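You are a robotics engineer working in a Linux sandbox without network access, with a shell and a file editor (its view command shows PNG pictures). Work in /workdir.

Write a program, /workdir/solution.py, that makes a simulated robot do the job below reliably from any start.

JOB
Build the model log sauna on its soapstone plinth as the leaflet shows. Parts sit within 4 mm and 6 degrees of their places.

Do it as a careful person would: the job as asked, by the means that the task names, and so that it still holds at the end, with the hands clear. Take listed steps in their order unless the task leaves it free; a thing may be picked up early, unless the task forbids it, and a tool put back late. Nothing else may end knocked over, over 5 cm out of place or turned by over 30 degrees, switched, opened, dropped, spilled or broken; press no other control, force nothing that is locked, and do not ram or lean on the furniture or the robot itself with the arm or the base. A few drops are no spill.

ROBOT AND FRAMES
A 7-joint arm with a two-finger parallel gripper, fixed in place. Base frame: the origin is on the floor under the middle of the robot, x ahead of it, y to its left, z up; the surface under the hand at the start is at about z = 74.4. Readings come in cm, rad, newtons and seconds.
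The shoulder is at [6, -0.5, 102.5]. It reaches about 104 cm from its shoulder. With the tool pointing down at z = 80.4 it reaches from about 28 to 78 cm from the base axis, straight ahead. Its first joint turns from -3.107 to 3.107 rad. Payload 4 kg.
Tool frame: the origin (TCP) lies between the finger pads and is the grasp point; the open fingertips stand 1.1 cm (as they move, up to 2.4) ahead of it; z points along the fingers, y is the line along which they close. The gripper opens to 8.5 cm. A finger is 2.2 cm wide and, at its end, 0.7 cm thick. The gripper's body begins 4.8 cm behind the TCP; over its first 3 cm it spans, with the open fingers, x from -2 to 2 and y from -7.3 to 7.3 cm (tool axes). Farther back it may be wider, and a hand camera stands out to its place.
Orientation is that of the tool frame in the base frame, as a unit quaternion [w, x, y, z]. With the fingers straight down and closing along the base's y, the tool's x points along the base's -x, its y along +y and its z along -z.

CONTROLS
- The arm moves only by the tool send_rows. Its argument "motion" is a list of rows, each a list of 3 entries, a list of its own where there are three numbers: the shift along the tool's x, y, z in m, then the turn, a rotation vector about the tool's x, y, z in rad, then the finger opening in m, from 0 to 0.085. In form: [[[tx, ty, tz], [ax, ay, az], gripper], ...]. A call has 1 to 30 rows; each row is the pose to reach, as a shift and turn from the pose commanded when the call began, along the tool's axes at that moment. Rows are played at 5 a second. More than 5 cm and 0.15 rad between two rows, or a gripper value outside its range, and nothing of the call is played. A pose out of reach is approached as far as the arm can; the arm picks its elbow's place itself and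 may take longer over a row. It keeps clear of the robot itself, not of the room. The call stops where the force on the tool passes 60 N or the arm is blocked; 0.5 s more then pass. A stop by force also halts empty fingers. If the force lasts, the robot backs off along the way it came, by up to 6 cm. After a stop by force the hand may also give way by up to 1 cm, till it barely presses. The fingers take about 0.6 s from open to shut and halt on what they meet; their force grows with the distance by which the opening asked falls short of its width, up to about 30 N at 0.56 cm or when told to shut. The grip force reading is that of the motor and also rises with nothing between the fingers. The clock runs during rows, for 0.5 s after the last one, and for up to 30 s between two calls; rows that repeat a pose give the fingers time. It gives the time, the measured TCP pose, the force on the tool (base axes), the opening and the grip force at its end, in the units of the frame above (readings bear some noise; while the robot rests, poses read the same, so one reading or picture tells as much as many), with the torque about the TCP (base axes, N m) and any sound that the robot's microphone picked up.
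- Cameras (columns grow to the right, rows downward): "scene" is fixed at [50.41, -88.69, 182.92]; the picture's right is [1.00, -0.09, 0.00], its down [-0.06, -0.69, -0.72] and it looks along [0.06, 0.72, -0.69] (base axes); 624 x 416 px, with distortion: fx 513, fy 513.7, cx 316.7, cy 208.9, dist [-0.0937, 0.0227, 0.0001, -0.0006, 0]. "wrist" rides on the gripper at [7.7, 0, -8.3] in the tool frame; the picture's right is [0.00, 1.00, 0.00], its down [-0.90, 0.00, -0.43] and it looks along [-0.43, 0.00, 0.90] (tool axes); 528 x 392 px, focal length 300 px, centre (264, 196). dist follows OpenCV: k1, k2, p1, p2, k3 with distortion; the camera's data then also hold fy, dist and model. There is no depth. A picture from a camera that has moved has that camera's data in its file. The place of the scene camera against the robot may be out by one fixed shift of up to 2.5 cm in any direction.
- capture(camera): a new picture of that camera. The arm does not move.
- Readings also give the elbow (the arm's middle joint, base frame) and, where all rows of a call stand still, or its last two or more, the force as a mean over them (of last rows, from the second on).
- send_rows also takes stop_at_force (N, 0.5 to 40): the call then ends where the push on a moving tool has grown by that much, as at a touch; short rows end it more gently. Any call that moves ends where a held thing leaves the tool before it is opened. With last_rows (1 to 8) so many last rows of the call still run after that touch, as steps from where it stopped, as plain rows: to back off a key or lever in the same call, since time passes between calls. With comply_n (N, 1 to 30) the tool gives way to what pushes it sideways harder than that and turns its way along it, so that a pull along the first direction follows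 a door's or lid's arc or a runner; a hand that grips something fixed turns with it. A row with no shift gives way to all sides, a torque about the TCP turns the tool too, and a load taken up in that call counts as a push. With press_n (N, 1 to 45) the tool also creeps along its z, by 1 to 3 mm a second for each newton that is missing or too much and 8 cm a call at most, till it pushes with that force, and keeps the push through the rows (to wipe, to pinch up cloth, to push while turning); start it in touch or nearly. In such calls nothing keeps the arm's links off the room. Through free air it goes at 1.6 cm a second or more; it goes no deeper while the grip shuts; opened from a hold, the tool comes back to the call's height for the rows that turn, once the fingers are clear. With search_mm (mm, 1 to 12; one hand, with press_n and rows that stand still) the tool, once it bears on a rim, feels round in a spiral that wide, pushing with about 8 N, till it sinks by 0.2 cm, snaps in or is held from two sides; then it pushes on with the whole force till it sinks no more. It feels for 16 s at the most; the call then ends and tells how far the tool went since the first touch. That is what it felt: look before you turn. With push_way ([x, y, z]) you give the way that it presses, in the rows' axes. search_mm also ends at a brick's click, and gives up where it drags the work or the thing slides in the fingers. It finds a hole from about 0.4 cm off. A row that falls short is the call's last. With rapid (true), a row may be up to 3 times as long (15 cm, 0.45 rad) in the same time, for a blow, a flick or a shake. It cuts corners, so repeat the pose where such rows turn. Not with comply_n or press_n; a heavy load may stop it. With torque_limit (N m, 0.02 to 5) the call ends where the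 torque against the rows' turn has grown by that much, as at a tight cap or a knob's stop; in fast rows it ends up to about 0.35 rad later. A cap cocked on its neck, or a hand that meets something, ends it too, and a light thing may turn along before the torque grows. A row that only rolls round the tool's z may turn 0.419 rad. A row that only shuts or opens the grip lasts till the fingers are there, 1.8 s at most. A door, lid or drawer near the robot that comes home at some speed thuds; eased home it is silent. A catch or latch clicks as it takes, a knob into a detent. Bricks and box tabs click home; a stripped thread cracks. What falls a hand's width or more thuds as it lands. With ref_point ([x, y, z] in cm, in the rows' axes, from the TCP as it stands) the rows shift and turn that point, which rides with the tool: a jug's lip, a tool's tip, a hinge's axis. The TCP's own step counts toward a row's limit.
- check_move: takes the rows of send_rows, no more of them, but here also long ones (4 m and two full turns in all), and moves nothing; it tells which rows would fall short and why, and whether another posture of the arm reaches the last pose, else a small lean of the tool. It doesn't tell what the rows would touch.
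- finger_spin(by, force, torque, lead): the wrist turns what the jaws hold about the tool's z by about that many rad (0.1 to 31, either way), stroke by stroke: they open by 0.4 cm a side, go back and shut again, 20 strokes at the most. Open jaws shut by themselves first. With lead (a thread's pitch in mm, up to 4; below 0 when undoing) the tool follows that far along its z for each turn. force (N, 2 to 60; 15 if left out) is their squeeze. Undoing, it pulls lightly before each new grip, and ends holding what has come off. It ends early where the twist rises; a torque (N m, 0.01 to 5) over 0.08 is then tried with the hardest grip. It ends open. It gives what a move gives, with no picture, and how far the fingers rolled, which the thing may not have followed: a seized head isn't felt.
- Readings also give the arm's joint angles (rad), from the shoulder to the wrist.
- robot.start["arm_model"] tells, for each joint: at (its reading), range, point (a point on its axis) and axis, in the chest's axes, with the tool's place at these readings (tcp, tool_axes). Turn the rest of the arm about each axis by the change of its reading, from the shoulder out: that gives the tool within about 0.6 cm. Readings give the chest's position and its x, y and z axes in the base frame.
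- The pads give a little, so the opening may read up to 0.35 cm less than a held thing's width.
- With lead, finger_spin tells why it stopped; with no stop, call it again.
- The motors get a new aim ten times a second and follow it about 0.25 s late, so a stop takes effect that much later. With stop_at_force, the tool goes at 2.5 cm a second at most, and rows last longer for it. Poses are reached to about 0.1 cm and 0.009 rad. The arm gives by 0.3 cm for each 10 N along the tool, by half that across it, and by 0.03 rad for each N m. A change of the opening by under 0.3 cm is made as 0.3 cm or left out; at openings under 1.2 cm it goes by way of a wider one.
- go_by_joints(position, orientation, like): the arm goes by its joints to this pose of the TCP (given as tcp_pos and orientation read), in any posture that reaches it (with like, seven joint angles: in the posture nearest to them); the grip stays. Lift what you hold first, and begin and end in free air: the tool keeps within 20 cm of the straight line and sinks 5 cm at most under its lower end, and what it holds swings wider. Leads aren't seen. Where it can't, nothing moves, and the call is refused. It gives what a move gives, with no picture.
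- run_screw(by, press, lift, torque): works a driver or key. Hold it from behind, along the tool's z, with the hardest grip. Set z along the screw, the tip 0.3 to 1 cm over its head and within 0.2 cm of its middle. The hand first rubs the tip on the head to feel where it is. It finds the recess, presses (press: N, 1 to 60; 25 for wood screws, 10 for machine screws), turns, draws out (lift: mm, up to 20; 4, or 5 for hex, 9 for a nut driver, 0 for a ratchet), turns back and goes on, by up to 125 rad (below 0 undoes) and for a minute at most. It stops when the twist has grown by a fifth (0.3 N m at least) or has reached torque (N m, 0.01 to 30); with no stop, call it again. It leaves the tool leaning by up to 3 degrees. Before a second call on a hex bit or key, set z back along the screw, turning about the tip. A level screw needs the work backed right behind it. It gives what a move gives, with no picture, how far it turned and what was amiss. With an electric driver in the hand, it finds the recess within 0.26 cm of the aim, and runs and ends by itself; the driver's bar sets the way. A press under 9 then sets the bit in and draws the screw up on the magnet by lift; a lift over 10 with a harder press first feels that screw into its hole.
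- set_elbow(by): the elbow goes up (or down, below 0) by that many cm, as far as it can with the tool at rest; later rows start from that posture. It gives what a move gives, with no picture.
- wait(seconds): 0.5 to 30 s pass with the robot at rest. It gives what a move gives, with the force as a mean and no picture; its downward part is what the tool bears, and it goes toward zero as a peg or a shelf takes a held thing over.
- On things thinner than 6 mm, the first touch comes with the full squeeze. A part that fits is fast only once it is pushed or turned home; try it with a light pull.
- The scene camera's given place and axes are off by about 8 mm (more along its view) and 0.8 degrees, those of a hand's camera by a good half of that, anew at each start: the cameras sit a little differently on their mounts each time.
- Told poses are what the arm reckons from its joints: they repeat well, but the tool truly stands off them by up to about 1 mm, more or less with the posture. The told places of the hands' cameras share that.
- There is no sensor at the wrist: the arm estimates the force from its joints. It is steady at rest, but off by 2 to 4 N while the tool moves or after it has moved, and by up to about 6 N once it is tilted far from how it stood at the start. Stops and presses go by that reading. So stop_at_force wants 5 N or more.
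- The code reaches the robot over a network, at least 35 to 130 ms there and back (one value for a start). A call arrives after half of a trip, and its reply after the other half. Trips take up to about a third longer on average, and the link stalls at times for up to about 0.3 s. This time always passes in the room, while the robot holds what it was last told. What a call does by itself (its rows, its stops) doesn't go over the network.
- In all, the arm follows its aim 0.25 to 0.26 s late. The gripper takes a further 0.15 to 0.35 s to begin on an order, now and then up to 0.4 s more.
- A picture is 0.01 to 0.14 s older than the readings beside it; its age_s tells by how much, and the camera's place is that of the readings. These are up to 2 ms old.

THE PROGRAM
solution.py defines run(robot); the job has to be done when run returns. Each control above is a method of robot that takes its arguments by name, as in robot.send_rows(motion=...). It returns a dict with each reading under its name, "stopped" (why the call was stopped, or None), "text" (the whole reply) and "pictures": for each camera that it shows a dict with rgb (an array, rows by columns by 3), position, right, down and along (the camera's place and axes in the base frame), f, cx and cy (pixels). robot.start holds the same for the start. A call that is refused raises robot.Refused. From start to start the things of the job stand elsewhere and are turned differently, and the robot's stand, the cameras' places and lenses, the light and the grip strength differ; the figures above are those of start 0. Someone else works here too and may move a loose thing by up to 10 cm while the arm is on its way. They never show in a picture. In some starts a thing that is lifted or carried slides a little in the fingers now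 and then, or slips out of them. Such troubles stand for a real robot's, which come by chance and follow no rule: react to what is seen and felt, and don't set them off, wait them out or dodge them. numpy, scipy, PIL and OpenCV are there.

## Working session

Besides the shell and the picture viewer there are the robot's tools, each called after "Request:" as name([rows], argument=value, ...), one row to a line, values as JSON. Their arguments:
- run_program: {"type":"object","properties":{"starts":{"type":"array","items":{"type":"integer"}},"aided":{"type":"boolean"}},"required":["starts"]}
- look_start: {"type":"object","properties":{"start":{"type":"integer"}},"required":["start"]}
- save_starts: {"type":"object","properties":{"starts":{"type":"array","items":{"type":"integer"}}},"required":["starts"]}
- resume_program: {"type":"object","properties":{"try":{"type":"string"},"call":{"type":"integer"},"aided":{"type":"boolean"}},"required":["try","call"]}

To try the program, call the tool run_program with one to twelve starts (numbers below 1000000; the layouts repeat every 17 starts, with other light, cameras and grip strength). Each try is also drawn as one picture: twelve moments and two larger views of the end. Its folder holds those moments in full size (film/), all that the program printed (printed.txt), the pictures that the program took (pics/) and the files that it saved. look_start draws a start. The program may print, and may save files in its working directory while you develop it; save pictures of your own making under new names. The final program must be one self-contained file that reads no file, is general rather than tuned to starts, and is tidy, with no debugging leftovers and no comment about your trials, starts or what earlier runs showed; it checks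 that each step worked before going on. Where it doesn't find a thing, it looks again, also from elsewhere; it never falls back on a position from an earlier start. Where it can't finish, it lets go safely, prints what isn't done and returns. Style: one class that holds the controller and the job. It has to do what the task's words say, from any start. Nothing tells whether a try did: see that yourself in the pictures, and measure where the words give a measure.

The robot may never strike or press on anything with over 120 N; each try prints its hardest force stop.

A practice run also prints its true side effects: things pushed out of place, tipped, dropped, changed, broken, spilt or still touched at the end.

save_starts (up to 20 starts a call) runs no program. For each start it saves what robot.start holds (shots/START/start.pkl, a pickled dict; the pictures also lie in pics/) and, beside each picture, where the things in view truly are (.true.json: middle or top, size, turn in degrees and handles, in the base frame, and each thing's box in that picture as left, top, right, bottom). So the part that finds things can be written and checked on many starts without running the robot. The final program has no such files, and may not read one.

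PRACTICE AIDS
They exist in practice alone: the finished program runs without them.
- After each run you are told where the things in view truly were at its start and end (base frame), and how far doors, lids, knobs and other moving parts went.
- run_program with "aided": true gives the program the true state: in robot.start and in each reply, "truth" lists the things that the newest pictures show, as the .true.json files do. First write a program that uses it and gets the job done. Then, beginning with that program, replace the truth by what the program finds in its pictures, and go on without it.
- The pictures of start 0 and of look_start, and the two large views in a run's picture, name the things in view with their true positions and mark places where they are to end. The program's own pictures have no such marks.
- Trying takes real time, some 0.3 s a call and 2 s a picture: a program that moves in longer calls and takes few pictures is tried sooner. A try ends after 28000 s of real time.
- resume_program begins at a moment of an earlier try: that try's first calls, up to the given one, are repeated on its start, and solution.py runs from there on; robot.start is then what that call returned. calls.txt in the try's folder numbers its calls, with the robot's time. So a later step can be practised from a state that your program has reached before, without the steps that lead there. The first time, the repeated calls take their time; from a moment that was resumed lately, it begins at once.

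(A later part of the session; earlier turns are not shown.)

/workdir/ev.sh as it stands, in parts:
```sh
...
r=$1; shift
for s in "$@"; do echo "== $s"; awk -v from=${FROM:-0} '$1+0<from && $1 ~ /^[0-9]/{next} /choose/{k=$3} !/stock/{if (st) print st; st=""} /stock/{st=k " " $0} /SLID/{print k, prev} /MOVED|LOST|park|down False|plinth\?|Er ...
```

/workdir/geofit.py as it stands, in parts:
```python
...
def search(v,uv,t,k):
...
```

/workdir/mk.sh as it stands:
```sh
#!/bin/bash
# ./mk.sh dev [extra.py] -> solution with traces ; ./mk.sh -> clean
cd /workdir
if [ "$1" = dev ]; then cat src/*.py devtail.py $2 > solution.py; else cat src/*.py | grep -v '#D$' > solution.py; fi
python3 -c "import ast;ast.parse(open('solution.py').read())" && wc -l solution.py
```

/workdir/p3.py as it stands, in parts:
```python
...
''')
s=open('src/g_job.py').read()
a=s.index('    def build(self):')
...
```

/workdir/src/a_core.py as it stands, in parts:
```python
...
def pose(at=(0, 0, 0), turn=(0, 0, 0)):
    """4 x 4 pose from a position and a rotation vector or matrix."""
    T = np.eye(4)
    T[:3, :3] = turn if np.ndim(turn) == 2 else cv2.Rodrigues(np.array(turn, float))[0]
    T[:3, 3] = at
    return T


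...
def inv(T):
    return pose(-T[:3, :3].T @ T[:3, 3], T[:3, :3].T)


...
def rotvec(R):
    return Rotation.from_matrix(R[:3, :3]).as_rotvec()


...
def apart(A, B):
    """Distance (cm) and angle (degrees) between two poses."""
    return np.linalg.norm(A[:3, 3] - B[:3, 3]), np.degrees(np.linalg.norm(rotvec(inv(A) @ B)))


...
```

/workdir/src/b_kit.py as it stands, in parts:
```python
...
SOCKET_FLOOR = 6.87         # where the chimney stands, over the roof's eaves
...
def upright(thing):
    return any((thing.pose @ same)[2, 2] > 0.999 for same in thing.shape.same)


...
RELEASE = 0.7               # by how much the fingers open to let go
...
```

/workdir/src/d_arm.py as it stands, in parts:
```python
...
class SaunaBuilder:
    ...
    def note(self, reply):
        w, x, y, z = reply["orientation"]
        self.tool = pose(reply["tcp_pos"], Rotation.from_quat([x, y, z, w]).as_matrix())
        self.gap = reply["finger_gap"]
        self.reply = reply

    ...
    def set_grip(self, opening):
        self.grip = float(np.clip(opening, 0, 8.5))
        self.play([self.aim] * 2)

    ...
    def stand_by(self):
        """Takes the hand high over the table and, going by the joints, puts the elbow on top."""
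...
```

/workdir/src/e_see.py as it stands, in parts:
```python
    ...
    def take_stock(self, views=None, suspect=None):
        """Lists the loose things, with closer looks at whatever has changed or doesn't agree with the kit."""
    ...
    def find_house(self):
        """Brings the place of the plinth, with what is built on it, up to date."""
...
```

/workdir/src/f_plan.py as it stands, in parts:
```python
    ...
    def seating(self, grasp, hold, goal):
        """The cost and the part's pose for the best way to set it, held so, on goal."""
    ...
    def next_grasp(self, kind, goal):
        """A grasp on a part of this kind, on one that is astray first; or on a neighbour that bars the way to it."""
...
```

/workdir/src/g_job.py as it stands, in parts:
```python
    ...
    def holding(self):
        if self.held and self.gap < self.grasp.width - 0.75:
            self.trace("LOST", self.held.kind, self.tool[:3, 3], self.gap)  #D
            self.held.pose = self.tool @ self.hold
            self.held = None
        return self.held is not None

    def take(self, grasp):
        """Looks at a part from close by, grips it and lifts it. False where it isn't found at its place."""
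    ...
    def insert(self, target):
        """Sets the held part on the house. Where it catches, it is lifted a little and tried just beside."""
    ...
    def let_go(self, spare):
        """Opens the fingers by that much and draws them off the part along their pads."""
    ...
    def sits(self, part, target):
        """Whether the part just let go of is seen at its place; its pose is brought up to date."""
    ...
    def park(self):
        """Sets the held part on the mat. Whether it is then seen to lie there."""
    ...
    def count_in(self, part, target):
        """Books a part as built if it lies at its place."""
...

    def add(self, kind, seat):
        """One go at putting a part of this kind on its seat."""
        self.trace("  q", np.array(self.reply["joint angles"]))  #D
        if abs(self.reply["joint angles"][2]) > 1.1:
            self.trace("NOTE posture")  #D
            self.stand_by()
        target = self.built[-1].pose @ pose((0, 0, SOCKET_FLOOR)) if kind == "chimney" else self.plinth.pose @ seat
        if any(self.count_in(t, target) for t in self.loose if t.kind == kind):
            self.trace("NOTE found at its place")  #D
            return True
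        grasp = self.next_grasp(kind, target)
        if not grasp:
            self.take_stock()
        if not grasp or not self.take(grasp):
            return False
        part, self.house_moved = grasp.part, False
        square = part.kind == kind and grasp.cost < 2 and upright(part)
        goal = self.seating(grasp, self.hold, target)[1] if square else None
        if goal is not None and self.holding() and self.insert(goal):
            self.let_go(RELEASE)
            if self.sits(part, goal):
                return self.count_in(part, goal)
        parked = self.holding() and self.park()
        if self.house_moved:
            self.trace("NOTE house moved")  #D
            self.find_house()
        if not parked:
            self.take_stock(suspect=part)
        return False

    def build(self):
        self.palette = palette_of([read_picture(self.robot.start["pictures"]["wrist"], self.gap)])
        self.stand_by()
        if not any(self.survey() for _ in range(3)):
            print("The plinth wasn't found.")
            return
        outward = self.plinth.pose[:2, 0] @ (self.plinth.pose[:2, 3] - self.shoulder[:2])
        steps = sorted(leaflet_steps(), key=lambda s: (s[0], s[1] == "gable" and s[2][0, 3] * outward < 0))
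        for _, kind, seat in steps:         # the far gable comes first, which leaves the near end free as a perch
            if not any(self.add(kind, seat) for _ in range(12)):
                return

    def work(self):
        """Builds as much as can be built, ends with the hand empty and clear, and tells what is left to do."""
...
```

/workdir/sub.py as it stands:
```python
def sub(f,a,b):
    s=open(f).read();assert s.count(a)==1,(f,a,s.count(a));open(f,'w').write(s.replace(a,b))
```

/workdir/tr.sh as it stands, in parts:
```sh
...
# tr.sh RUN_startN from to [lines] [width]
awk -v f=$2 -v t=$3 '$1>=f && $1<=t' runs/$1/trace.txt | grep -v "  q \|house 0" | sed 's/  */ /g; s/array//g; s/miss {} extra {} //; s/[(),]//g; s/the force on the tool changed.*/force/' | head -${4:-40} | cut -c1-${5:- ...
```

```bash
cd /workdir && cat > p4.py <<'E'
from sub import sub
s=open('src/g_job.py').read()
a=s.index('    def add(self, kind, seat):');b=s.index('    def build(self):')
s=s[:a]+'''    def put(self, kind, target):
        """Sets the part just taken on target or, where it isn't held right for that, on the mat. Whether it is built in."""
        grasp, part, self.house_moved = self.grasp, self.grasp.part, False
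        square = part.kind == kind and grasp.cost < 2 and upright(part)
        goal = self.seating(grasp, self.hold, target)[1] if square else None
        if goal is not None and self.holding() and self.insert(goal):
            self.let_go(RELEASE)
            if self.sits(part, goal):
                return self.count_in(part, goal)
        parked = self.holding() and self.park()
        if self.house_moved:
            self.trace("NOTE house moved")  #D
            self.find_house()
        if not parked:
            self.take_stock(suspect=part)
        return False

    def add(self, kind, seat):
        """Gets a part of this kind onto its seat, in as many goes as that takes. False where it can't be done."""
        searches = 0
        for _ in range(30):
            self.trace("  q", np.array(self.reply["joint angles"]))  #D
            if abs(self.reply["joint angles"][2]) > 1.1:
                self.trace("NOTE posture")  #D
                self.stand_by()
            target = self.built[-1].pose @ pose((0, 0, SOCKET_FLOOR)) if kind == "chimney" else self.plinth.pose @ seat
            if any(self.count_in(t, target) for t in self.loose if t.kind == kind):
                self.trace("NOTE found at its place")  #D
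                return True
            grasp = self.next_grasp(kind, target)
            if grasp is None:
                if searches == 4:
                    return False
                searches += 1
                self.take_stock()
            elif self.take(grasp) and self.put(kind, target):
                return True
        return False

'''+s[b:]
open('src/g_job.py','w').write(s)
sub('src/g_job.py','if not any(self.add(kind, seat) for _ in range(12)):','if not self.add(kind, seat):')
E
python3 p4.py; cat > expD.py <<'E'


def EXPERIMENT(b):
    rng = np.random.default_rng(int(np.asarray(b.robot.start["pictures"]["wrist"]["rgb"], np.int64).sum()))
    todo = [int(rng.integers(2)), int(rng.integers(2, 16)), 16 + int(rng.integers(2)), 18, 19]
    travel = b.travel
    def gremlin(T):
        n = len(b.built)
        if b.robot.n > 1700: raise SystemError("long")
        if not (b.holding() and n in todo): return travel(T)
        todo.remove(n)
        play = b.play; paths = []
        b.play = lambda p: paths.append(p)
        travel(T); b.play = play; path = paths[0]
        arc = np.cumsum([apart(p, q)[0] for p, q in zip([b.aim] + path, path)])
        share = rng.uniform(0.05, 0.6) if n in (16, 17) else rng.uniform(0.2, 0.95)
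        k = int(np.clip(np.searchsorted(arc, share * arc[-1]), 3, min(len(path) - 3, 27)))
        back = inv(b.aim)
        rows = [[(P[:3, 3] / 100).tolist(), rotvec(P).tolist(), (b.grip if i < k - 2 else b.grasp.width + 0.4) / 100] for i, P in enumerate(back @ P for P in path[:k + 3])]
        b.note(b.robot.send_rows(motion=rows)); b.aim = b.tool
        b.set_grip(b.grip)
        b.trace("NOTE dropped", b.held.kind, n, "%.2f, %.0f cm to go" % (share, arc[-1] - arc[k]))
        return False
    b.travel = gremlin
    b.work()
E
./mk.sh dev expD.py
```

```text
1658 solution.py
```

Request:
run_program(starts=[103,104,105,106,110,111,113,114,117,118,125,132], aided=true)

```text
start 103: the program ran to its end; ended at 2264 s after 1072 calls; force stops 0; side effects: model chimney on the floor; picture: runs/020_start103/film.png
truly, at the start (base frame, cm): soapstone plinth middle [52.6, 31.8, 74.7], turned -136.0 degrees; short log middle [9.5, 55.8, 74.6], turned -44.0 degrees; short log middle [35.6, 36.6, 74.6], turned 37.0 degrees; short log middle [14.2, 59.2, 74.6], turned -46.0 degrees; short log middle [23.5, 41.0, 74.6], turned -27.0 degrees; short log middle [19.7, 60.4, 74.6], turned -49.0 degrees; short log middle [30.3, 45.5, 74.6], turned -51.0 degrees; long log middle [26.2, 60.6, 74.6], turned -56.0 degrees; long log middle [35.2, 59.0, 74.6], turned -47.0 degrees; long log middle [42.1, 62.0, 74.6], turned -52.0 degrees; long log middle [52.1, 81.7, 74.6], turned -15.0 degrees; stub log middle [39.5, 20.1, 74.6], turned 56.0 degrees; stub log middle [45.6, 47.4, 74.6], turned 106.0 degrees; stub log middle [53.6, 54.0, 74.6], turned -140.0 degrees; stub log middle [55.5, 50.4, 74.6], turned 44.0 degrees; log gable middle [59.1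, 12.7, 76.3], turned -47.0 degrees
truly, at the end (base frame, cm): soapstone plinth middle [52.6, 31.8, 74.7], turned -136.0 degrees; short log middle [57.6, 36.4, 78.6], turned 135.0 degrees; short log middle [47.9, 26.9, 76.0], turned -45.0 degrees; short log middle [47.9, 26.9, 78.6], turned 135.0 degrees; short log middle [47.9, 26.9, 81.2], turned -45.0 degrees; short log middle [57.6, 36.5, 76.0], turned 135.0 degrees; long log middle [55.9, 28.4, 79.9], turned 45.0 degrees; long log middle [55.9, 28.5, 77.3], turned -136.0 degrees; long log middle [49.5, 34.8, 82.5], turned -136.0 degrees; stub log middle [45.4, 30.8, 77.3], turned -135.0 degrees; stub log middle [45.4, 30.7, 79.9], turned -135.0 degrees; dark model roof middle [52.7, 31.7, 87.4], turned -136.0 degrees
Not done: chimney (step 11)
built 19 calls 1072 real 2122 cpu 198 lost 5

start 104: the program ran to its end; ended at 1935 s after 944 calls; force stops 0; side effects: none; picture: runs/020_start104/film.png
truly, at the start (base frame, cm): soapstone plinth middle [49.2, 28.4, 74.6], turned -55.0 degrees; short log middle [12.9, 49.9, 74.6], turned -44.0 degrees; short log middle [26.0, 36.2, 74.6], turned -43.0 degrees; short log middle [21.4, 46.7, 74.6], turned -42.0 degrees; short log middle [26.3, 30.5, 74.6], turned 135.0 degrees; short log middle [20.9, 56.0, 74.6], turned -43.0 degrees; short log middle [33.5, 42.8, 74.6], turned -35.0 degrees; long log middle [29.1, 53.9, 74.6], turned -45.0 degrees; long log middle [30.2, 58.6, 74.6], turned -43.0 degrees; long log middle [32.3, 62.4, 74.6], turned -44.0 degrees; long log middle [36.1, 75.8, 74.6], turned -75.0 degrees; stub log middle [43.0, 47.5, 74.6], turned 62.0 degrees; stub log middle [53.4, 54.3, 74.6], turned -95.0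 degrees; stub log middle [46.7, 62.9, 74.6], turned 42.0 degrees; stub log middle [54.9, 44.6, 74.6], turned -167.0 degrees; log gable middle [47.9, 9.2, 76.2], turned -49.0 degrees
truly, at the end (base frame, cm): soapstone plinth middle [49.2, 28.4, 74.6], turned -55.0 degrees; short log middle [53.3, 23.0, 76.0], turned 35.0 degrees; short log middle [53.3, 23.0, 81.1], turned 35.0 degrees; short log middle [53.3, 23.0, 78.6], turned 35.0 degrees; long log middle [53.0, 31.2, 82.4], turned -55.0 degrees; long log middle [45.6, 26.0, 82.4], turned -55.0 degrees; long log middle [53.0, 31.2, 77.3], turned -55.0 degrees; long log middle [53.0, 31.2, 79.8], turned -55.0 degrees; stub log middle [49.0, 21.2, 79.8], turned -55.0 degrees; stub log middle [49.1, 21.2, 77.3], turned -55.0 degrees; log gable middle [53.3, 23.0, 85.4], turned 35.0 degrees; dark model roof middle [49.3, 28.6, 87.4], turned -55.0 degrees; model chimney middle [49.3, 28.6, 92.6], turned -144.0 degrees
The sauna is built.
built 20 calls 944 real 1917 cpu 212 lost 5

start 105: the program ran to its end; ended at 3895 s after 1690 calls; force stops 1, the hardest at 60 N; side effects: none; picture: runs/020_start105/film.png
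truly, at the start (base frame, cm): soapstone plinth middle [49.8, 34.3, 75.3], turned -42.0 degrees; short log middle [11.0, 49.9, 75.3], turned -53.0 degrees; short log middle [24.9, 35.5, 75.3], turned -16.0 degrees; short log middle [12.7, 56.5, 75.3], turned -42.0 degrees; short log middle [26.6, 43.3, 75.3], turned -47.0 degrees; short log middle [14.3, 60.4, 75.3], turned -45.0 degrees; short log middle [39.6, 50.3, 75.3], turned -4.0 degrees; long log middle [22.7, 60.2, 75.3], turned -37.0 degrees; long log middle [26.0, 63.4, 75.3], turned -43.0 degrees; long log middle [33.7, 80.1, 75.3], turned -34.0 degrees; long log middle [35.6, 66.3, 75.3], turned -42.0 degrees; stub log middle [51.0, 53.6, 75.3], turned -13.0 degrees; stub log middle [36.8, 28.9, 75.3], turned -51.0 degrees; stub log middle [26.2, 68.4, 75.3], turned -39.0 degrees; stub log middle [65.0, 42.5, 75.3], turned -86.0 degrees; log gable middle [71.1, -1.2, 76.9], turned -18.0 degrees
truly, at the end (base frame, cm): soapstone plinth middle [50.1, 34.0, 75.3], turned -42.0 degrees; short log middle [45.1, 38.7, 79.3], turned 48.0 degrees; short log middle [55.2, 29.6, 76.7], turned -132.0 degrees; short log middle [55.1, 29.6, 81.8], turned 48.0 degrees; short log middle [55.2, 29.6, 79.3], turned -132.0 degrees; short log middle [45.0, 38.8, 81.8], turned -132.0 degrees; short log middle [45.2, 38.7, 76.7], turned 48.0 degrees; long log middle [53.1, 37.5, 80.5], turned -42.0 degrees; long log middle [53.0, 37.6, 83.1], turned 138.0 degrees; long log middle [47.0, 30.9, 83.1], turned -42.0 degrees; long log middle [53.2, 37.4, 78.0], turned 138.0 degrees; stub log middle [51.4, 26.8, 78.0], turned -42.0 degrees; stub log middle [51.4, 26.9, 80.5], turned -42.0 degrees; stub log middle [42.7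, 34.8, 80.5], turned 138.0 degrees; stub log middle [42.8, 34.7, 78.0], turned 138.0 degrees; log gable middle [54.9, 29.7, 86.1], turned 48.0 degrees
Not done: roof (step 10), chimney (step 11)
built 18 calls 1690 real 3578 cpu 639 lost 4

start 106: the program ran to its end; ended at 3639 s after 1647 calls; force stops 0; side effects: model chimney on the floor; picture: runs/020_start106/film.png
truly, at the start (base frame, cm): soapstone plinth middle [52.5, 20.8, 75.2], turned -50.0 degrees; short log middle [11.1, 47.5, 75.1], turned 127.0 degrees; short log middle [39.4, 16.6, 75.1], turned -57.0 degrees; short log middle [18.0, 53.1, 75.1], turned -64.0 degrees; short log middle [28.1, 27.7, 75.1], turned -34.0 degrees; short log middle [36.2, 49.9, 75.1], turned 137.0 degrees; short log middle [24.8, 38.5, 75.1], turned -135.0 degrees; long log middle [30.9, 46.5, 75.1], turned -49.0 degrees; long log middle [47.4, 61.1, 75.1], turned 132.0 degrees; long log middle [37.6, 55.4, 75.1], turned -52.0 degrees; long log middle [39.3, 61.2, 75.1], turned -52.0 degrees; stub log middle [74.0, 27.0, 75.1], turned 93.0 degrees; stub log middle [39.2, 34.2, 75.1], turned -51.0 degrees; stub log middle [57.6, 35.7, 75.1], turned -77.0 degrees; stub log middle [62.3, 41.4, 75.1], turned -31.0 degrees; log gable middle [62.8, 2.3, 76.8], turned -13.0 degrees
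truly, at the end (base frame, cm): soapstone plinth middle [52.5, 20.8, 75.2], turned -50.0 degrees; short log middle [48.4, 26.2, 79.1], turned -141.0 degrees; short log middle [48.3, 26.2, 76.5], turned 40.0 degrees; short log middle [56.8, 15.6, 81.7], turned -140.0 degrees; short log middle [57.0, 15.7, 76.5], turned -140.0 degrees; short log middle [57.0, 15.6, 79.1], turned -141.0 degrees; long log middle [56.0, 23.8, 83.0], turned -51.0 degrees; long log middle [49.1, 18.0, 83.0], turned 128.0 degrees; long log middle [56.1, 23.8, 77.8], turned -51.0 degrees; long log middle [56.1, 23.8, 80.4], turned -51.0 degrees; stub log middle [52.8, 13.5, 80.4], turned -51.0 degrees; stub log middle [52.9, 13.5, 77.8], turned -51.0 degrees; red model door middle [49.2, 18.1, 78.4], turned 129.0 degrees; dark model roof middle [52.5, 20.9, 87.9], turned -51.0 degrees; model chimney middle [25.9, -1.0, 1.1], turned 3.0 degrees
Not done: chimney (step 11)
built 19 calls 1647 real 3117 cpu 307 lost 5

start 110: the program ran to its end; ended at 2323 s after 1047 calls; force stops 0; side effects: none; picture: runs/020_start110/film.png
truly, at the start (base frame, cm): soapstone plinth middle [55.6, 14.5, 75.3], turned -53.0 degrees; short log middle [19.4, 38.2, 75.2], turned -53.0 degrees; short log middle [36.1, 18.6, 75.2], turned 122.0 degrees; short log middle [19.5, 45.6, 75.2], turned 135.0 degrees; short log middle [38.2, 26.2, 75.2], turned 130.0 degrees; short log middle [28.0, 42.9, 75.2], turned -49.0 degrees; short log middle [63.5, 39.8, 75.2], turned -46.0 degrees; long log middle [35.4, 40.2, 75.2], turned -54.0 degrees; long log middle [31.3, 55.7, 75.2], turned -59.0 degrees; long log middle [41.7, 50.7, 75.2], turned -53.0 degrees; long log middle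 [46.8, 53.0, 75.2], turned -47.0 degrees; stub log middle [71.1, 25.9, 75.2], turned -30.0 degrees; stub log middle [66.9, 20.7, 75.2], turned 163.0 degrees; stub log middle [56.2, 38.4, 75.2], turned -17.0 degrees; stub log middle [52.2, 58.5, 75.2], turned 83.0 degrees; log gable middle [62.0, -7.7, 76.9], turned 151.0 degrees
truly, at the end (base frame, cm): soapstone plinth middle [55.6, 14.5, 75.3], turned -53.0 degrees; short log middle [59.9, 9.2, 79.2], turned -143.0 degrees; short log middle [51.7, 20.1, 76.7], turned -143.0 degrees; short log middle [51.7, 20.2, 81.8], turned -143.0 degrees; short log middle [51.7, 20.1, 79.2], turned -143.0 degrees; short log middle [59.9, 9.3, 81.8], turned -143.0 degrees; short log middle [59.9, 9.3, 76.7], turned -143.0 degrees; long log middle [52.2, 11.9, 83.1], turned -53.0 degrees; long log middle [59.4, 17.4, 83.1], turned 127.0 degrees; long log middle [59.4, 17.4, 80.5], turned 127.0 degrees; long log middle [59.4, 17.3, 77.9], turned 127.0 degrees; stub log middle [48.6, 16.7, 80.5], turned 126.0 degrees; stub log middle [48.6, 16.7, 77.9], turned 127.0 degrees; log gable middle [51.7, 20.1, 86.1], turned -143.0 degrees; log gable middle [57.0, 12.9, 85.3], turned 39.0 degrees; red model door middle [52.2, 11.9, 78.6], turned 127.0 degrees
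Not done: roof (step 10), chimney (step 11)
built 18 calls 1047 real 2145 cpu 256 lost 4

start 111: the program ran to its end; ended at 2338 s after 1081 calls; force stops 0; side effects: none; picture: runs/020_start111/film.png
truly, at the start (base frame, cm): soapstone plinth middle [50.7, 33.0, 75.9], turned -48.0 degrees; short log middle [6.7, 56.8, 75.8], turned 152.0 degrees; short log middle [29.2, 35.0, 75.8], turned -44.0 degrees; short log middle [13.3, 59.6, 75.8], turned 143.0 degrees; short log middle [29.5, 40.7, 75.8], turned -46.0 degrees; short log middle [16.2, 44.0, 75.8], turned -47.0 degrees; short log middle [31.8, 44.2, 75.8], turned -48.0 degrees; long log middle [28.4, 57.1, 75.8], turned -44.0 degrees; long log middle [28.9, 62.8, 75.8], turned -50.0 degrees; long log middle [26.0, 74.8, 75.8], turned 125.0 degrees; long log middle [48.4, 69.5, 75.8], turned 115.0 degrees; stub log middle [48.1, 54.7, 75.8], turned 37.0 degrees; stub log middle [47.0, 17.2, 75.8], turned -174.0 degrees; stub log middle [54.0, 53.5, 75.8], turned 60.0 degrees; stub log middle [61.7, 45.6, 75.8], turned -97.0 degrees; log gable middle [68.6, 9.1, 77.5], turned 133.0 degrees
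truly, at the end (base frame, cm): soapstone plinth middle [50.7, 33.0, 75.9], turned -48.0 degrees; short log middle [55.5, 28.0, 77.2], turned 42.0 degrees; short log middle [55.5, 28.0, 79.8], turned 42.0 degrees; short log middle [46.4, 38.2, 79.8], turned -139.0 degrees; short log middle [55.5, 28.0, 82.4], turned -138.0 degrees; short log middle [46.4, 38.3, 77.2], turned 42.0 degrees; short log middle [46.4, 38.2, 82.4], turned -138.0 degrees; long log middle [54.3, 36.1, 81.1], turned -48.0 degrees; long log middle [54.3, 36.1, 78.5], turned -48.0 degrees; long log middle [54.3, 36.1, 83.7], turned 131.0 degrees; long log middle [47.6, 30.1, 83.7], turned 132.0 degrees; stub log middle [51.5, 25.7, 78.5], turned -48.0 degrees; stub log middle [43.6, 34.6, 78.5], turned 132.0 degrees; stub log middle [43.6, 34.6, 81.1], turned 132.0 degrees; stub log middle [51.5, 25.7, 81.1], turned -48.0 degrees; log gable middle [55.4, 28.1, 86.6], turned -138.0 degrees
Not done: roof (step 10), chimney (step 11)
built 18 calls 1081 real 2151 cpu 235 lost 4

start 113: the program ran to its end; ended at 2090 s after 986 calls; force stops 0; side effects: none; picture: runs/020_start113/film.png
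truly, at the start (base frame, cm): soapstone plinth middle [35.0, 41.2, 74.9], turned 33.0 degrees; short log middle [-13.2, 55.2, 74.8], turned -51.0 degrees; short log middle [4.2, 42.7, 74.8], turned -40.0 degrees; short log middle [-4.5, 56.2, 74.8], turned -34.0 degrees; short log middle [8.4, 44.8, 74.8], turned -42.0 degrees; short log middle [-1.4, 60.1, 74.8], turned -47.0 degrees; short log middle [11.8, 47.0, 74.8], turned -40.0 degrees; long log middle [4.1, 62.2, 74.8], turned -46.0 degrees; long log middle [5.4, 68.5, 74.8], turned -39.0 degrees; long log middle [8.4, 72.7, 74.8], turned -42.0 degrees; long log middle [25.6, 77.1, 74.8], turned 67.0 degrees; stub log middle [25.2, 56.4, 74.8], turned -52.0 degrees; stub log middle [28.8, 62.7, 74.8], turned 175.0 degrees; stub log middle [20.0, 30.5, 74.8], turned -176.0 degrees; stub log middle [14.1, 79.0, 74.8], turned 10.0 degrees; log gable middle [31.2, 20.2, 76.5], turned -65.0 degrees
truly, at the end (base frame, cm): soapstone plinth middle [35.0, 41.2, 74.9], turned 33.0 degrees; short log middle [29.1, 37.7, 76.2], turned 123.0 degrees; short log middle [40.6, 45.2, 78.8], turned 123.0 degrees; short log middle [40.6, 45.1, 76.2], turned 123.0 degrees; short log middle [40.6, 45.1, 81.4], turned 123.0 degrees; short log middle [29.0, 37.8, 78.8], turned 122.0 degrees; short log middle [29.0, 37.9, 81.4], turned 122.0 degrees; long log middle [32.3, 45.3, 80.1], turned -148.0 degrees; long log middle [32.4, 45.3, 77.5], turned -147.0 degrees; long log middle [32.4, 45.4, 82.7], turned 32.0 degrees; long log middle [37.2, 37.7, 82.7], turned 32.0 degrees; stub log middle [32.2, 34.5, 80.1], turned -148.0 degrees; stub log middle [32.3, 34.4, 77.5], turned -147.0 degrees; stub log middle [42.2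, 40.9, 77.5], turned 33.0 degrees; stub log middle [42.3, 40.9, 80.1], turned 33.0 degrees; log gable middle [27.8, 37.3, 85.1], turned 122.0 degrees
Not done: roof (step 10), chimney (step 11)
built 18 calls 986 real 1968 cpu 217 lost 4

start 114: the program ran to its end; ended at 4154 s after 1623 calls; force stops 0; side effects: none; picture: runs/020_start114/film.png
truly, at the start (base frame, cm): soapstone plinth middle [46.4, 36.2, 75.1], turned -39.0 degrees; short log middle [5.6, 51.4, 75.0], turned -40.0 degrees; short log middle [22.2, 37.8, 75.0], turned -36.0 degrees; short log middle [10.9, 53.0, 75.0], turned -39.0 degrees; short log middle [37.1, 54.1, 75.0], turned -125.0 degrees; short log middle [10.5, 60.0, 75.0], turned -55.0 degrees; short log middle [41.7, 19.3, 75.0], turned -41.0 degrees; long log middle [20.0, 58.5, 75.0], turned -39.0 degrees; long log middle [23.9, 60.3, 75.0], turned -39.0 degrees; long log middle [25.8, 63.3, 75.0], turned -41.0 degrees; long log middle [35.5, 79.8, 75.0], turned 52.0 degrees; stub log middle [29.1, 42.4, 75.0], turned -65.0 degrees; stub log middle [33.6, 29.8, 75.0], turned 16.0 degrees; stub log middle [49.9, 50.8, 75.0], turned 168.0 degrees; stub log middle [62.8, 42.4, 75.0], turned -150.0 degrees; log gable middle [75.8, 3.6, 76.7], turned 142.0 degrees
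truly, at the end (base frame, cm): soapstone plinth middle [46.4, 36.2, 75.1], turned -39.0 degrees; short log middle [5.6, 51.4, 75.0], turned -40.0 degrees; short log middle [22.2, 37.8, 75.0], turned -36.0 degrees; short log middle [10.9, 53.0, 75.0], turned -39.0 degrees; short log middle [37.1, 54.1, 75.0], turned -125.0 degrees; short log middle [10.5, 60.0, 75.0], turned -55.0 degrees; short log middle [41.7, 19.3, 75.0], turned -41.0 degrees; long log middle [20.0, 58.5, 75.0], turned -39.0 degrees; long log middle [23.9, 60.3, 75.0], turned -39.0 degrees; long log middle [25.8, 63.3, 75.0], turned -41.0 degrees; long log middle [35.5, 79.8, 75.0], turned 52.0 degrees; stub log middle [29.1, 42.4, 75.0], turned -65.0 degrees; stub log middle [33.6, 29.8, 75.0], turned 16.0 degrees; stub log middle [49.9, 50.8, 75.0], turned 168.0 degrees; stub log middle [62.8, 42.4, 75.0], turned -150.0 degrees; log gable middle [75.8, 3.6, 76.7], turned 142.0 degrees
Not done: door (step 2), short log (step 3), short log (step 3), stub log (step 4), stub log (step 4), long log (step 4), short log (step 5), short log (step 5), stub log (step 6), stub log (step 6), long log (step 6), short log (step 7), short log (step 7), long log (step 8), long log (step 8), gable (step 9), gable (step 9), roof (step 10), chimney (step 11)
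built 1 calls 1623 real 3340 cpu 532 lost 1

start 117: the program ran to its end; ended at 803 s after 240 calls; force stops 0; side effects: none; picture: runs/020_start117/film.png
truly, at the start (base frame, cm): soapstone plinth middle [40.2, 35.6, 75.9], turned -38.0 degrees; short log middle [-3.7, 63.0, 75.8], turned -134.0 degrees; short log middle [16.5, 35.1, 75.8], turned -45.0 degrees; short log middle [0.1, 51.1, 75.8], turned -51.0 degrees; short log middle [15.3, 43.6, 75.8], turned -46.0 degrees; short log middle [4.8, 57.5, 75.8], turned -27.0 degrees; short log middle [22.0, 44.6, 75.8], turned -36.0 degrees; long log middle [25.0, 76.8, 75.8], turned 145.0 degrees; long log middle [21.9, 54.4, 75.8], turned -52.0 degrees; long log middle [21.3, 62.8, 75.8], turned 137.0 degrees; long log middle [20.5, 71.4, 75.8], turned -33.0 degrees; stub log middle [35.3, 21.7, 75.8], turned -27.0 degrees; stub log middle [26.1, 27.5, 75.8], turned -26.0 degrees; stub log middle [50.7, 51.2, 75.8], turned 151.0 degrees; stub log middle [53.7, 30.3, 75.8], turned 53.0 degrees; log gable middle [50.0, 15.9, 77.5], turned 135.0 degrees
truly, at the end (base frame, cm): soapstone plinth middle [40.2, 35.6, 75.9], turned -38.0 degrees; short log middle [-3.7, 63.0, 75.8], turned -134.0 degrees; short log middle [16.5, 35.1, 75.8], turned -45.0 degrees; short log middle [0.1, 51.1, 75.8], turned -51.0 degrees; short log middle [15.3, 43.6, 75.8], turned -46.0 degrees; short log middle [4.8, 57.5, 75.8], turned -27.0 degrees; short log middle [22.0, 44.6, 75.8], turned -36.0 degrees; long log middle [25.0, 76.8, 75.8], turned 145.0 degrees; long log middle [21.9, 54.4, 75.8], turned -52.0 degrees; long log middle [21.3, 62.8, 75.8], turned 137.0 degrees; stub log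 middle [35.3, 21.7, 75.8], turned -27.0 degrees; stub log middle [26.1, 27.5, 75.8], turned -26.0 degrees; stub log middle [50.7, 51.2, 75.8], turned 151.0 degrees; stub log middle [54.8, 30.0, 75.8], turned 48.0 degrees; log gable middle [50.0, 15.9, 77.5], turned 135.0 degrees; log gable middle [52.4, 5.3, 77.5], turned 137.0 degrees
Not done: stove (step 2), door (step 2), short log (step 3), short log (step 3), stub log (step 4), stub log (step 4), long log (step 4), short log (step 5), short log (step 5), stub log (step 6), stub log (step 6), long log (step 6), short log (step 7), short log (step 7), long log (step 8), long log (step 8), gable (step 9), gable (step 9), roof (step 10), chimney (step 11)
built 0 calls 240 real 797 cpu 107 lost 1

start 118: the program ran to its end; ended at 3912 s after 1701 calls; force stops 0; side effects: none; picture: runs/020_start118/film.png
truly, at the start (base frame, cm): soapstone plinth middle [55.3, 27.1, 74.7], turned -45.0 degrees; short log middle [18.0, 41.0, 74.6], turned 154.0 degrees; short log middle [31.1, 29.3, 74.6], turned -49.0 degrees; short log middle [17.0, 50.5, 74.6], turned -37.0 degrees; short log middle [32.8, 33.7, 74.6], turned -44.0 degrees; short log middle [24.0, 49.1, 74.6], turned -44.0 degrees; short log middle [36.3, 35.5, 74.6], turned -47.0 degrees; long log middle [31.1, 48.7, 74.6], turned -39.0 degrees; long log middle [30.6, 57.7, 74.6], turned -49.0 degrees; long log middle [35.8, 59.9, 74.6], turned -41.0 degrees; long log middle [39.6, 73.1, 74.6], turned -74.0 degrees; stub log middle [30.8, 23.7, 74.6], turned -47.0 degrees; stub log middle [45.0, 40.9, 74.6], turned -73.0 degrees; stub log middle [54.0, 65.7, 74.6], turned 177.0 degrees; stub log middle [49.6, 44.4, 74.6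], turned 135.0 degrees; log gable middle [43.0, 19.0, 76.3], turned -42.0 degrees
truly, at the end (base frame, cm): soapstone plinth middle [55.3, 27.1, 74.7], turned -45.0 degrees; short log middle [50.7, 32.2, 76.0], turned -135.0 degrees; short log middle [60.2, 22.6, 78.6], turned 45.0 degrees; short log middle [60.3, 22.5, 76.0], turned 45.0 degrees; short log middle [50.5, 32.1, 81.2], turned -134.0 degrees; short log middle [50.6, 32.2, 78.6], turned 45.0 degrees; long log middle [58.5, 30.6, 82.5], turned -45.0 degrees; long log middle [58.7, 30.6, 77.3], turned 135.0 degrees; long log middle [58.5, 30.6, 79.9], turned -45.0 degrees; long log middle [52.3, 24.1, 82.5], turned -44.0 degrees; stub log middle [48.0, 28.3, 79.9], turned 136.0 degrees; stub log middle [48.1, 28.3, 77.3], turned 135.0 degrees; stub log middle [56.5, 20.0, 77.3], turned -45.0 degrees; stub log middle [56.4, 20.0, 79.9], turned -45.0 degrees; log gable middle [47.0, 15.4, 74.2], turned 92.0 degrees; log gable middle [50.4, 32.1, 85.4], turned -134.0 degrees
^^^^^^^^^^^^^^^^^^^^^^^^^^^^^
  File "solution.py", line 958, in look_at
    if self.joints_for(T) is not None and self.is_clear(T, 2) and self.travel(T):
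                                                                  ~~~~~~~~~~~^^^
  File "solution.py", line 1642, in gremlin
    if b.robot.n > 1700: raise SystemError("long")
                         ^^^^^^^^^^^^^^^^^^^^^^^^^
SystemError: long

built 18 calls 1701 real 3627 cpu 484 lost 6

start 125: the program ran to its end; ended at 2018 s after 968 calls; force stops 0; side effects: none; picture: runs/020_start125/film.png
truly, at the start (base frame, cm): soapstone plinth middle [46.4, 34.4, 76.3], turned 43.0 degrees; short log middle [-1.6, 56.2, 76.2], turned 162.0 degrees; short log middle [14.0, 40.2, 76.2], turned -48.0 degrees; short log middle [9.0, 57.0, 76.2], turned -38.0 degrees; short log middle [19.4, 45.2, 76.2], turned -43.0 degrees; short log middle [11.6, 61.8, 76.2], turned 139.0 degrees; short log middle [26.3, 51.1, 76.2], turned -49.0 degrees; long log middle [24.5, 61.1, 76.2], turned 129.0 degrees; long log middle [44.6, 78.3, 76.2], turned -71.0 degrees; long log middle [24.6, 67.3, 76.2], turned -43.0 degrees; long log middle [30.7, 71.7, 76.2], turned -20.0 degrees; stub log middle [38.0, 50.7, 76.2], turned -116.0 degrees; stub log middle [44.2, 50.0, 76.2], turned 52.0 degrees; stub log middle [29.0, 36.3, 76.2], turned -106.0 degrees; stub log middle [54.3, 52.1, 76.2], turned 124.0 degrees; log gable middle [43.8, 16.8, 77.9], turned -39.0 degrees
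truly, at the end (base frame, cm): soapstone plinth middle [46.4, 34.4, 76.3], turned 43.0 degrees; short log middle [41.3, 29.9, 82.8], turned 134.0 degrees; short log middle [51.2, 39.2, 77.7], turned -47.0 degrees; short log middle [51.2, 39.2, 80.2], turned -47.0 degrees; short log middle [41.3, 29.9, 77.7], turned -46.0 degrees; short log middle [51.2, 39.3, 82.8], turned 134.0 degrees; short log middle [41.3, 29.9, 80.2], turned -47.0 degrees; long log middle [43.1, 37.8, 78.9], turned 44.0 degrees; long log middle [43.2, 37.8, 81.5], turned -137.0 degrees; long log middle [43.1, 37.8, 84.1], turned -137.0 degrees; stub log middle [45.0, 27.2, 78.9], turned -137.0 degrees; stub log middle [53.6, 35.3, 78.9], turned 43.0 degrees; stub log middle [45.0, 27.2, 81.5], turned -137.0 degrees; stub log middle [53.6, 35.3, 81.5], turned 43.0 degrees; red model door middle [49.3, 31.2, 79.6], turned -137.0 degrees; dark model roof middle [46.2, 34.5, 89.0], turned 43.0 degrees
The sauna is built.
built 20 calls 968 real 1993 cpu 208 lost 5

start 132: the program ran to its end; ended at 1983 s after 962 calls; force stops 0; side effects: none; picture: runs/020_start132/film.png
truly, at the start (base frame, cm): soapstone plinth middle [49.1, 28.0, 76.2], turned -50.0 degrees; short log middle [7.4, 56.3, 76.1], turned 120.0 degrees; short log middle [28.2, 46.6, 76.1], turned -47.0 degrees; short log middle [20.7, 69.6, 76.1], turned -148.0 degrees; short log middle [38.9, 17.8, 76.1], turned -47.0 degrees; short log middle [41.4, 71.4, 76.1], turned 141.0 degrees; short log middle [24.8, 37.4, 76.1], turned 97.0 degrees; long log middle [26.3, 56.6, 76.1], turned -45.0 degrees; long log middle [29.6, 59.3, 76.1], turned -50.0 degrees; long log middle [34.2, 63.0, 76.1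], turned -55.0 degrees; long log middle [36.2, 67.2, 76.1], turned -52.0 degrees; stub log middle [39.9, 45.0, 76.1], turned -44.0 degrees; stub log middle [43.6, 51.6, 76.1], turned -172.0 degrees; stub log middle [15.3, 54.6, 76.1], turned -54.0 degrees; stub log middle [54.4, 45.7, 76.1], turned 66.0 degrees; log gable middle [58.6, 9.7, 77.8], turned -79.0 degrees
truly, at the end (base frame, cm): soapstone plinth middle [49.1, 28.0, 76.2], turned -50.0 degrees; short log middle [44.9, 33.5, 80.1], turned -140.0 degrees; short log middle [44.8, 33.5, 82.7], turned -140.0 degrees; short log middle [53.6, 23.0, 80.1], turned -140.0 degrees; short log middle [53.6, 23.0, 77.5], turned -140.0 degrees; short log middle [53.5, 23.0, 82.7], turned -140.0 degrees; short log middle [44.8, 33.4, 77.5], turned 40.0 degrees; long log middle [52.7, 31.2, 78.8], turned -50.0 degrees; long log middle [45.7, 25.4, 84.0], turned -50.0 degrees; long log middle [52.7, 31.1, 81.4], turned -50.0 degrees; long log middle [52.6, 31.1, 84.0], turned -50.0 degrees; stub log middle [49.6, 20.8, 78.8], turned -49.0 degrees; stub log middle [42.1, 29.8, 78.8], turned 130.0 degrees; stub log middle [41.9, 29.9, 81.4], turned 130.0 degrees; log gable middle [44.8, 33.5, 86.9], turned 40.0 degrees; red model door middle [45.8, 25.3, 79.4], turned -50.0 degrees
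The sauna is built.
built 20 calls 962 real 2005 cpu 228 lost 5
```

```bash
cd /workdir; for s in 103 104 105 106 110 111 113 114 117 118 125 132; do echo -n "$s: "; grep "NOTE dropped" runs/020_start$s/trace.txt | sed 's/NOTE dropped//; s/cm to go//; s/  */ /g' | tr '\n' ';'; echo; done; cat > fin2.py <<'E'
import sys,glob,cv2,numpy as np
T=[]
for s in sys.argv[2:]:
    d='/workdir/runs/%s_start%s'%(sys.argv[1],s)
    b=cv2.imread(sorted(glob.glob(d+'/film/*.png'))[-1])[70:310,210:450];t=cv2.resize(b,(330,330),interpolation=cv2.INTER_CUBIC)
    cv2.putText(t,s,(3,15),0,.5,(0,255,255),2);T.append(t)
while len(T)%4: T.append(T[0]*0)
cv2.imwrite('/workdir/v/m.png',np.vstack([np.hstack(T[i:i+4]) for i in range(0,len(T),4)]))
E
python3 fin2.py 020 105 110 111 113 118 114 117 106
```

```text
103:  55 stove 0 0.92, 2 ; 393 short log 13 0.36, 30 ; 662 gable 17 0.05, 18 ; 781 roof 18 0.86, 0 ; 847 chimney 19 0.63, 10 ;
104:  109 stove 0 0.58, 9 ; 318 stub log 9 0.43, 16 ; 550 gable 17 0.18, 31 ; 617 roof 18 0.46, 24 ; 744 chimney 19 0.63, 10 ;
105:  54 stove 0 0.60, 9 ; 269 stub log 4 0.51, 9 ;1387 gable 17 0.34, 25 ;1505 roof 18 0.90, 6 ;
106:  79 door 1 0.33, 23 ; 433 long log 15 0.93, 2 ; 507 gable 16 0.54, 9 ; 592 roof 18 0.89, 10 ; 701 chimney 19 0.57, 10 ;
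110:  60 stove 0 0.94, 10 ; 466 short log 12 0.25, 33 ; 606 gable 17 0.26, 29 ; 674 roof 18 0.65, 17 ;
111:  57 stove 0 0.84, 2 ; 373 stub log 4 0.76, 8 ; 737 gable 17 0.20, 49 ; 804 roof 18 0.35, 29 ;
113:  77 door 1 0.23, 36 ; 323 long log 11 0.84, 4 ; 506 gable 16 0.31, 21 ; 685 roof 18 0.76, 8 ;
114:  75 door 1 0.89, 2 ;
117:  72 stove 0 0.51, 9 ;
118:  89 stove 0 0.64, 7 ; 206 stub log 4 0.42, 11 ;1094 gable 16 0.11, 26 ;1176 roof 18 0.62, 18 ;
125:  74 door 1 0.37, 25 ; 317 short log 7 0.53, 20 ; 646 gable 16 0.56, 11 ; 726 roof 18 0.27, 30 ; 794 chimney 19 0.65, 20 ;
132:  76 door 1 0.45, 23 ; 467 long log 11 0.46, 19 ; 674 gable 16 0.41, 14 ; 789 roof 18 0.67, 18 ; 896 chimney 19 0.93, 2 ;
```

View /workdir/v/m.png

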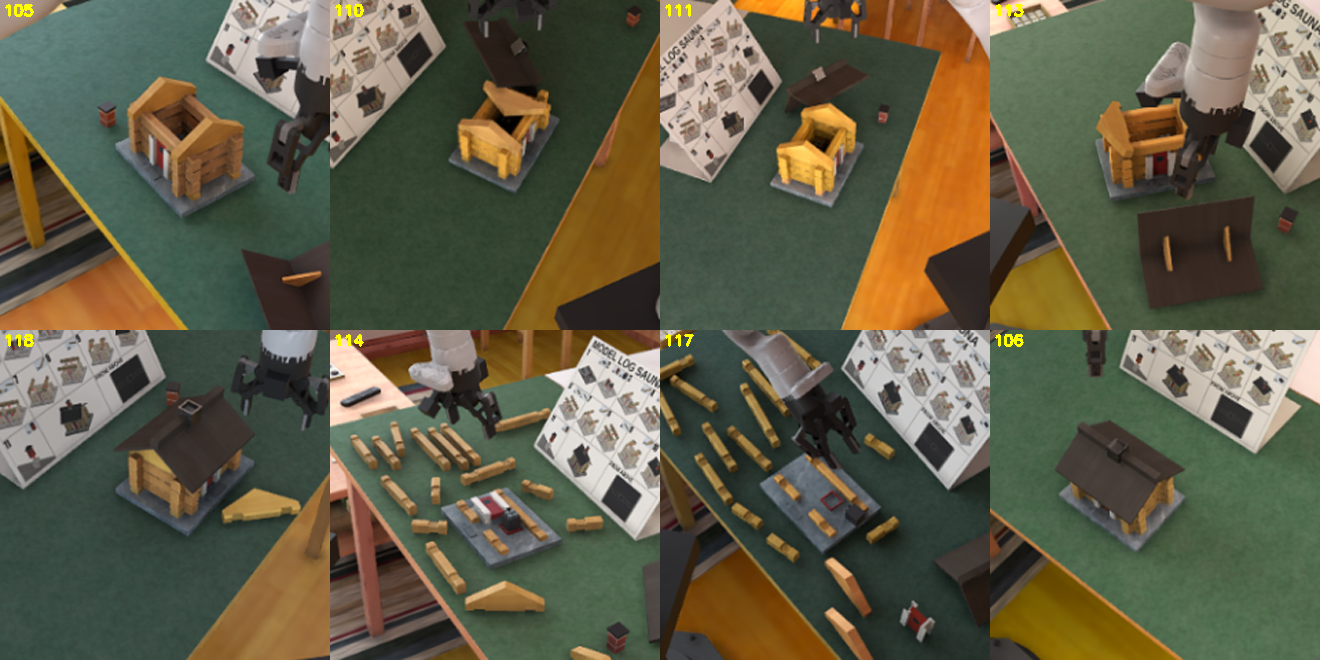

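```bash
cd /workdir && cat > t36.py <<'E'
import glob,re,numpy as np,sys
G=0;L=[]
for f in sorted(glob.glob('runs/*/trace.txt')):
    r=int(f[5:8])
    if r<11 or 'NOTE dropped' in open(f).read() or r in (15,16,17,18,20): continue
    for l in open(f):
        if ' choose ' in l: p=np.array(re.search(r'\[(.*?)\]',l).group(1).split(),float)
        if ' gripped ' in l: G+=1; n0=int(l.split()[0])
        if 'left the tool' in l: row=re.search(r'row (\d+)',l).group(1)
        if 'LOST' in l:
            q=np.array(re.search(r'\[(.*?)\]',l).group(1).split(),float);L.append(1)
            print(f[5:17],l.split('LOST')[1].split('[')[0],'calls',int(l.split()[0])-n0,'row',row,'dist %.0f up %.0f'%(np.linalg.norm((q-p)[:2]),q[2]-p[2]))
print(G,len(L))
E
python3 t36.py; for s in 114 117; do echo == $s; grep "LOST\|NOTE\|park\|MOVED\|choose\|play\|gap\|gripped" runs/020_start$s/trace.txt | sed 's/array//g; s/[(),]//g; s/  */ /g; s/the force on the tool changed.*/force/' | cut -c1-130 | head -24; done
```

```text
== 114
 45 choose stove [44.9 22.65 73.8 ] cost 0.00 0.32 4.4 [-0. -0. 3.42] [ 0. 0. -1.]
 51 gap 2.81 34.7 [ 0.2 0.14 -0.09] [ 0.53 0.71 0.01 1.83 -0.01 0.59 0.51]
 52 gripped 0.56 0.65 0.01 [-0.21 -0. 0.12]
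 66 choose door [64.84 30.83 73.8 ] cost 0.00 0.02 7.4 [-0. 0. 5.04] [ 0. 0. -1.]
 71 gap 5.8 34.9 [-0.01 -0.03 -0.04] [ 0.65 1.11 0.46 0.89 -0.43 1.22 -1.22]
 72 gripped 0.75 0.91 0.02 [-0.03 0. 0.04]
 75 NOTE dropped door 1 0.89 2 cm to go
 75 LOST door [43.65 32.96 86.31] 4.61
 116 NOTE hunt door plinth 7 [43.26 38.76 76.49] [-0. -1. -0.] [0.22 0.88]
 127 NOTE top [0.82 0.02]
 127 choose door [45.7 36.65 76.5 ] cost 2.75 32.21 7.4 [ 2.53 -0. 4.24] [ 0.62 -0.54 -0.57]
 130 NOTE other way round
 130 choose door [40.84 40.85 76.5 ] cost 2.25 34.64 7.4 [3.11 0. 3.75] [-0.53 0.46 -0.71]
 135 play 1.32 0.2 stopped in row 4: force
 137 NOTE missed
 179 NOTE hunt door plinth 7 [43.27 38.75 76.48] [-0. 1. -0.] [0.21 0.88]
 190 NOTE top [0.82 0.02]
 190 choose door [45.71 36.65 76.49] cost 2.75 32.61 7.4 [ 2.54 -0. 4.23] [ 0.62 -0.54 -0.57]
 195 play 1.37 0.2 stopped in row 4: force
 197 NOTE missed
 239 NOTE hunt door plinth 7 [43.28 38.74 76.48] [-0. 1. 0.01] [0.22 0.9 ]
 251 NOTE top [0.02 0.82]
 251 choose door [45.72 36.63 76.5 ] cost 1.75 35.37 7.4 [-3.62 0. 3.14] [ 0.43 -0.38 -0.82]
 256 play 1.31 0.3 stopped in row 4: force
== 117
 63 choose stove [57.36 26.77 74.67] cost 0.00 0.32 4.4 [0. 0. 3.42] [ 0. 0. -1.]
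 68 gap 2.81 28.7 [-0.08 -0.03 -0.15] [ 0.09 1.08 -0.84 1.3 0.82 1.11 2.31]
 69 gripped 0.36 0.46 0.02 [ 0.15 -0. 0.16]
 72 NOTE dropped stove 0 0.51 9 cm to go
 72 LOST stove [48.41 32.38 84.1 ] 1.6
 143 NOTE hunt stove plinth 7 [48.63 31.58 77.42] [ 0.01 -1. 0.03] [0.21 0.68]
 152 NOTE top [0.25 0.05]
 152 choose stove [50.03 30.72 77.36] cost 2.50 31.52 3.7 [1.29 0. 2.97] [ 0.66 -0.4 -0.64]
 154 NOTE other way round
 154 choose stove [47.23 32.51 77.36] cost 2.75 31.49 4.4 [1.14 0. 3.08] [-0.69 0.44 -0.57]
 157 NOTE other way round
 157 NOTE posture
 158 play 6.42 0.5 None ['out of reach approached as far as the arm can: row 13 row 13: joint 6 at its end 1 is at the shoulder; s
 159 choose stove [49.99 30.76 77.36] cost 2.50 31.94 4.4 [1.29 0. 2.97] [ 0.65 -0.4 -0.64]
 161 NOTE other way round
 161 choose stove [47.22 32.5 77.36] cost 2.75 31.36 4.4 [1.14 0. 3.08] [-0.7 0.43 -0.57]
 164 NOTE other way round
 164 choose stove [50. 30.75 77.36] cost 2.50 31.94 4.4 [1.29 0. 2.97] [ 0.65 -0.4 -0.64]
 167 NOTE other way round
 167 choose stove [47.22 32.49 77.36] cost 2.75 31.44 4.4 [1.14 0. 3.08] [-0.69 0.44 -0.57]
 170 NOTE other way round
 170 choose stove [49.99 30.76 77.36] cost 2.50 31.94 4.4 [1.29 0. 2.97] [ 0.65 -0.4 -0.64]
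 173 NOTE other way round
 173 choose stove [47.22 32.53 77.36] cost 2.75 31.54 4.4 [1.14 0. 3.08] [-0.7 0.43 -0.57]Traceback (most recent call last):
  File "/workdir/t36.py", line 12, in <module>
    print(f[5:17],l.split('LOST')[1].split('[')[0],'calls',int(l.split()[0])-n0,'row',row,'dist %.0f up %.0f'%(np.linalg.norm((q-p)[:2]),q[2]-p[2]))
                                                                                      ^^^
NameError: name 'row' is not defined. Did you mean: 'pow'?
```

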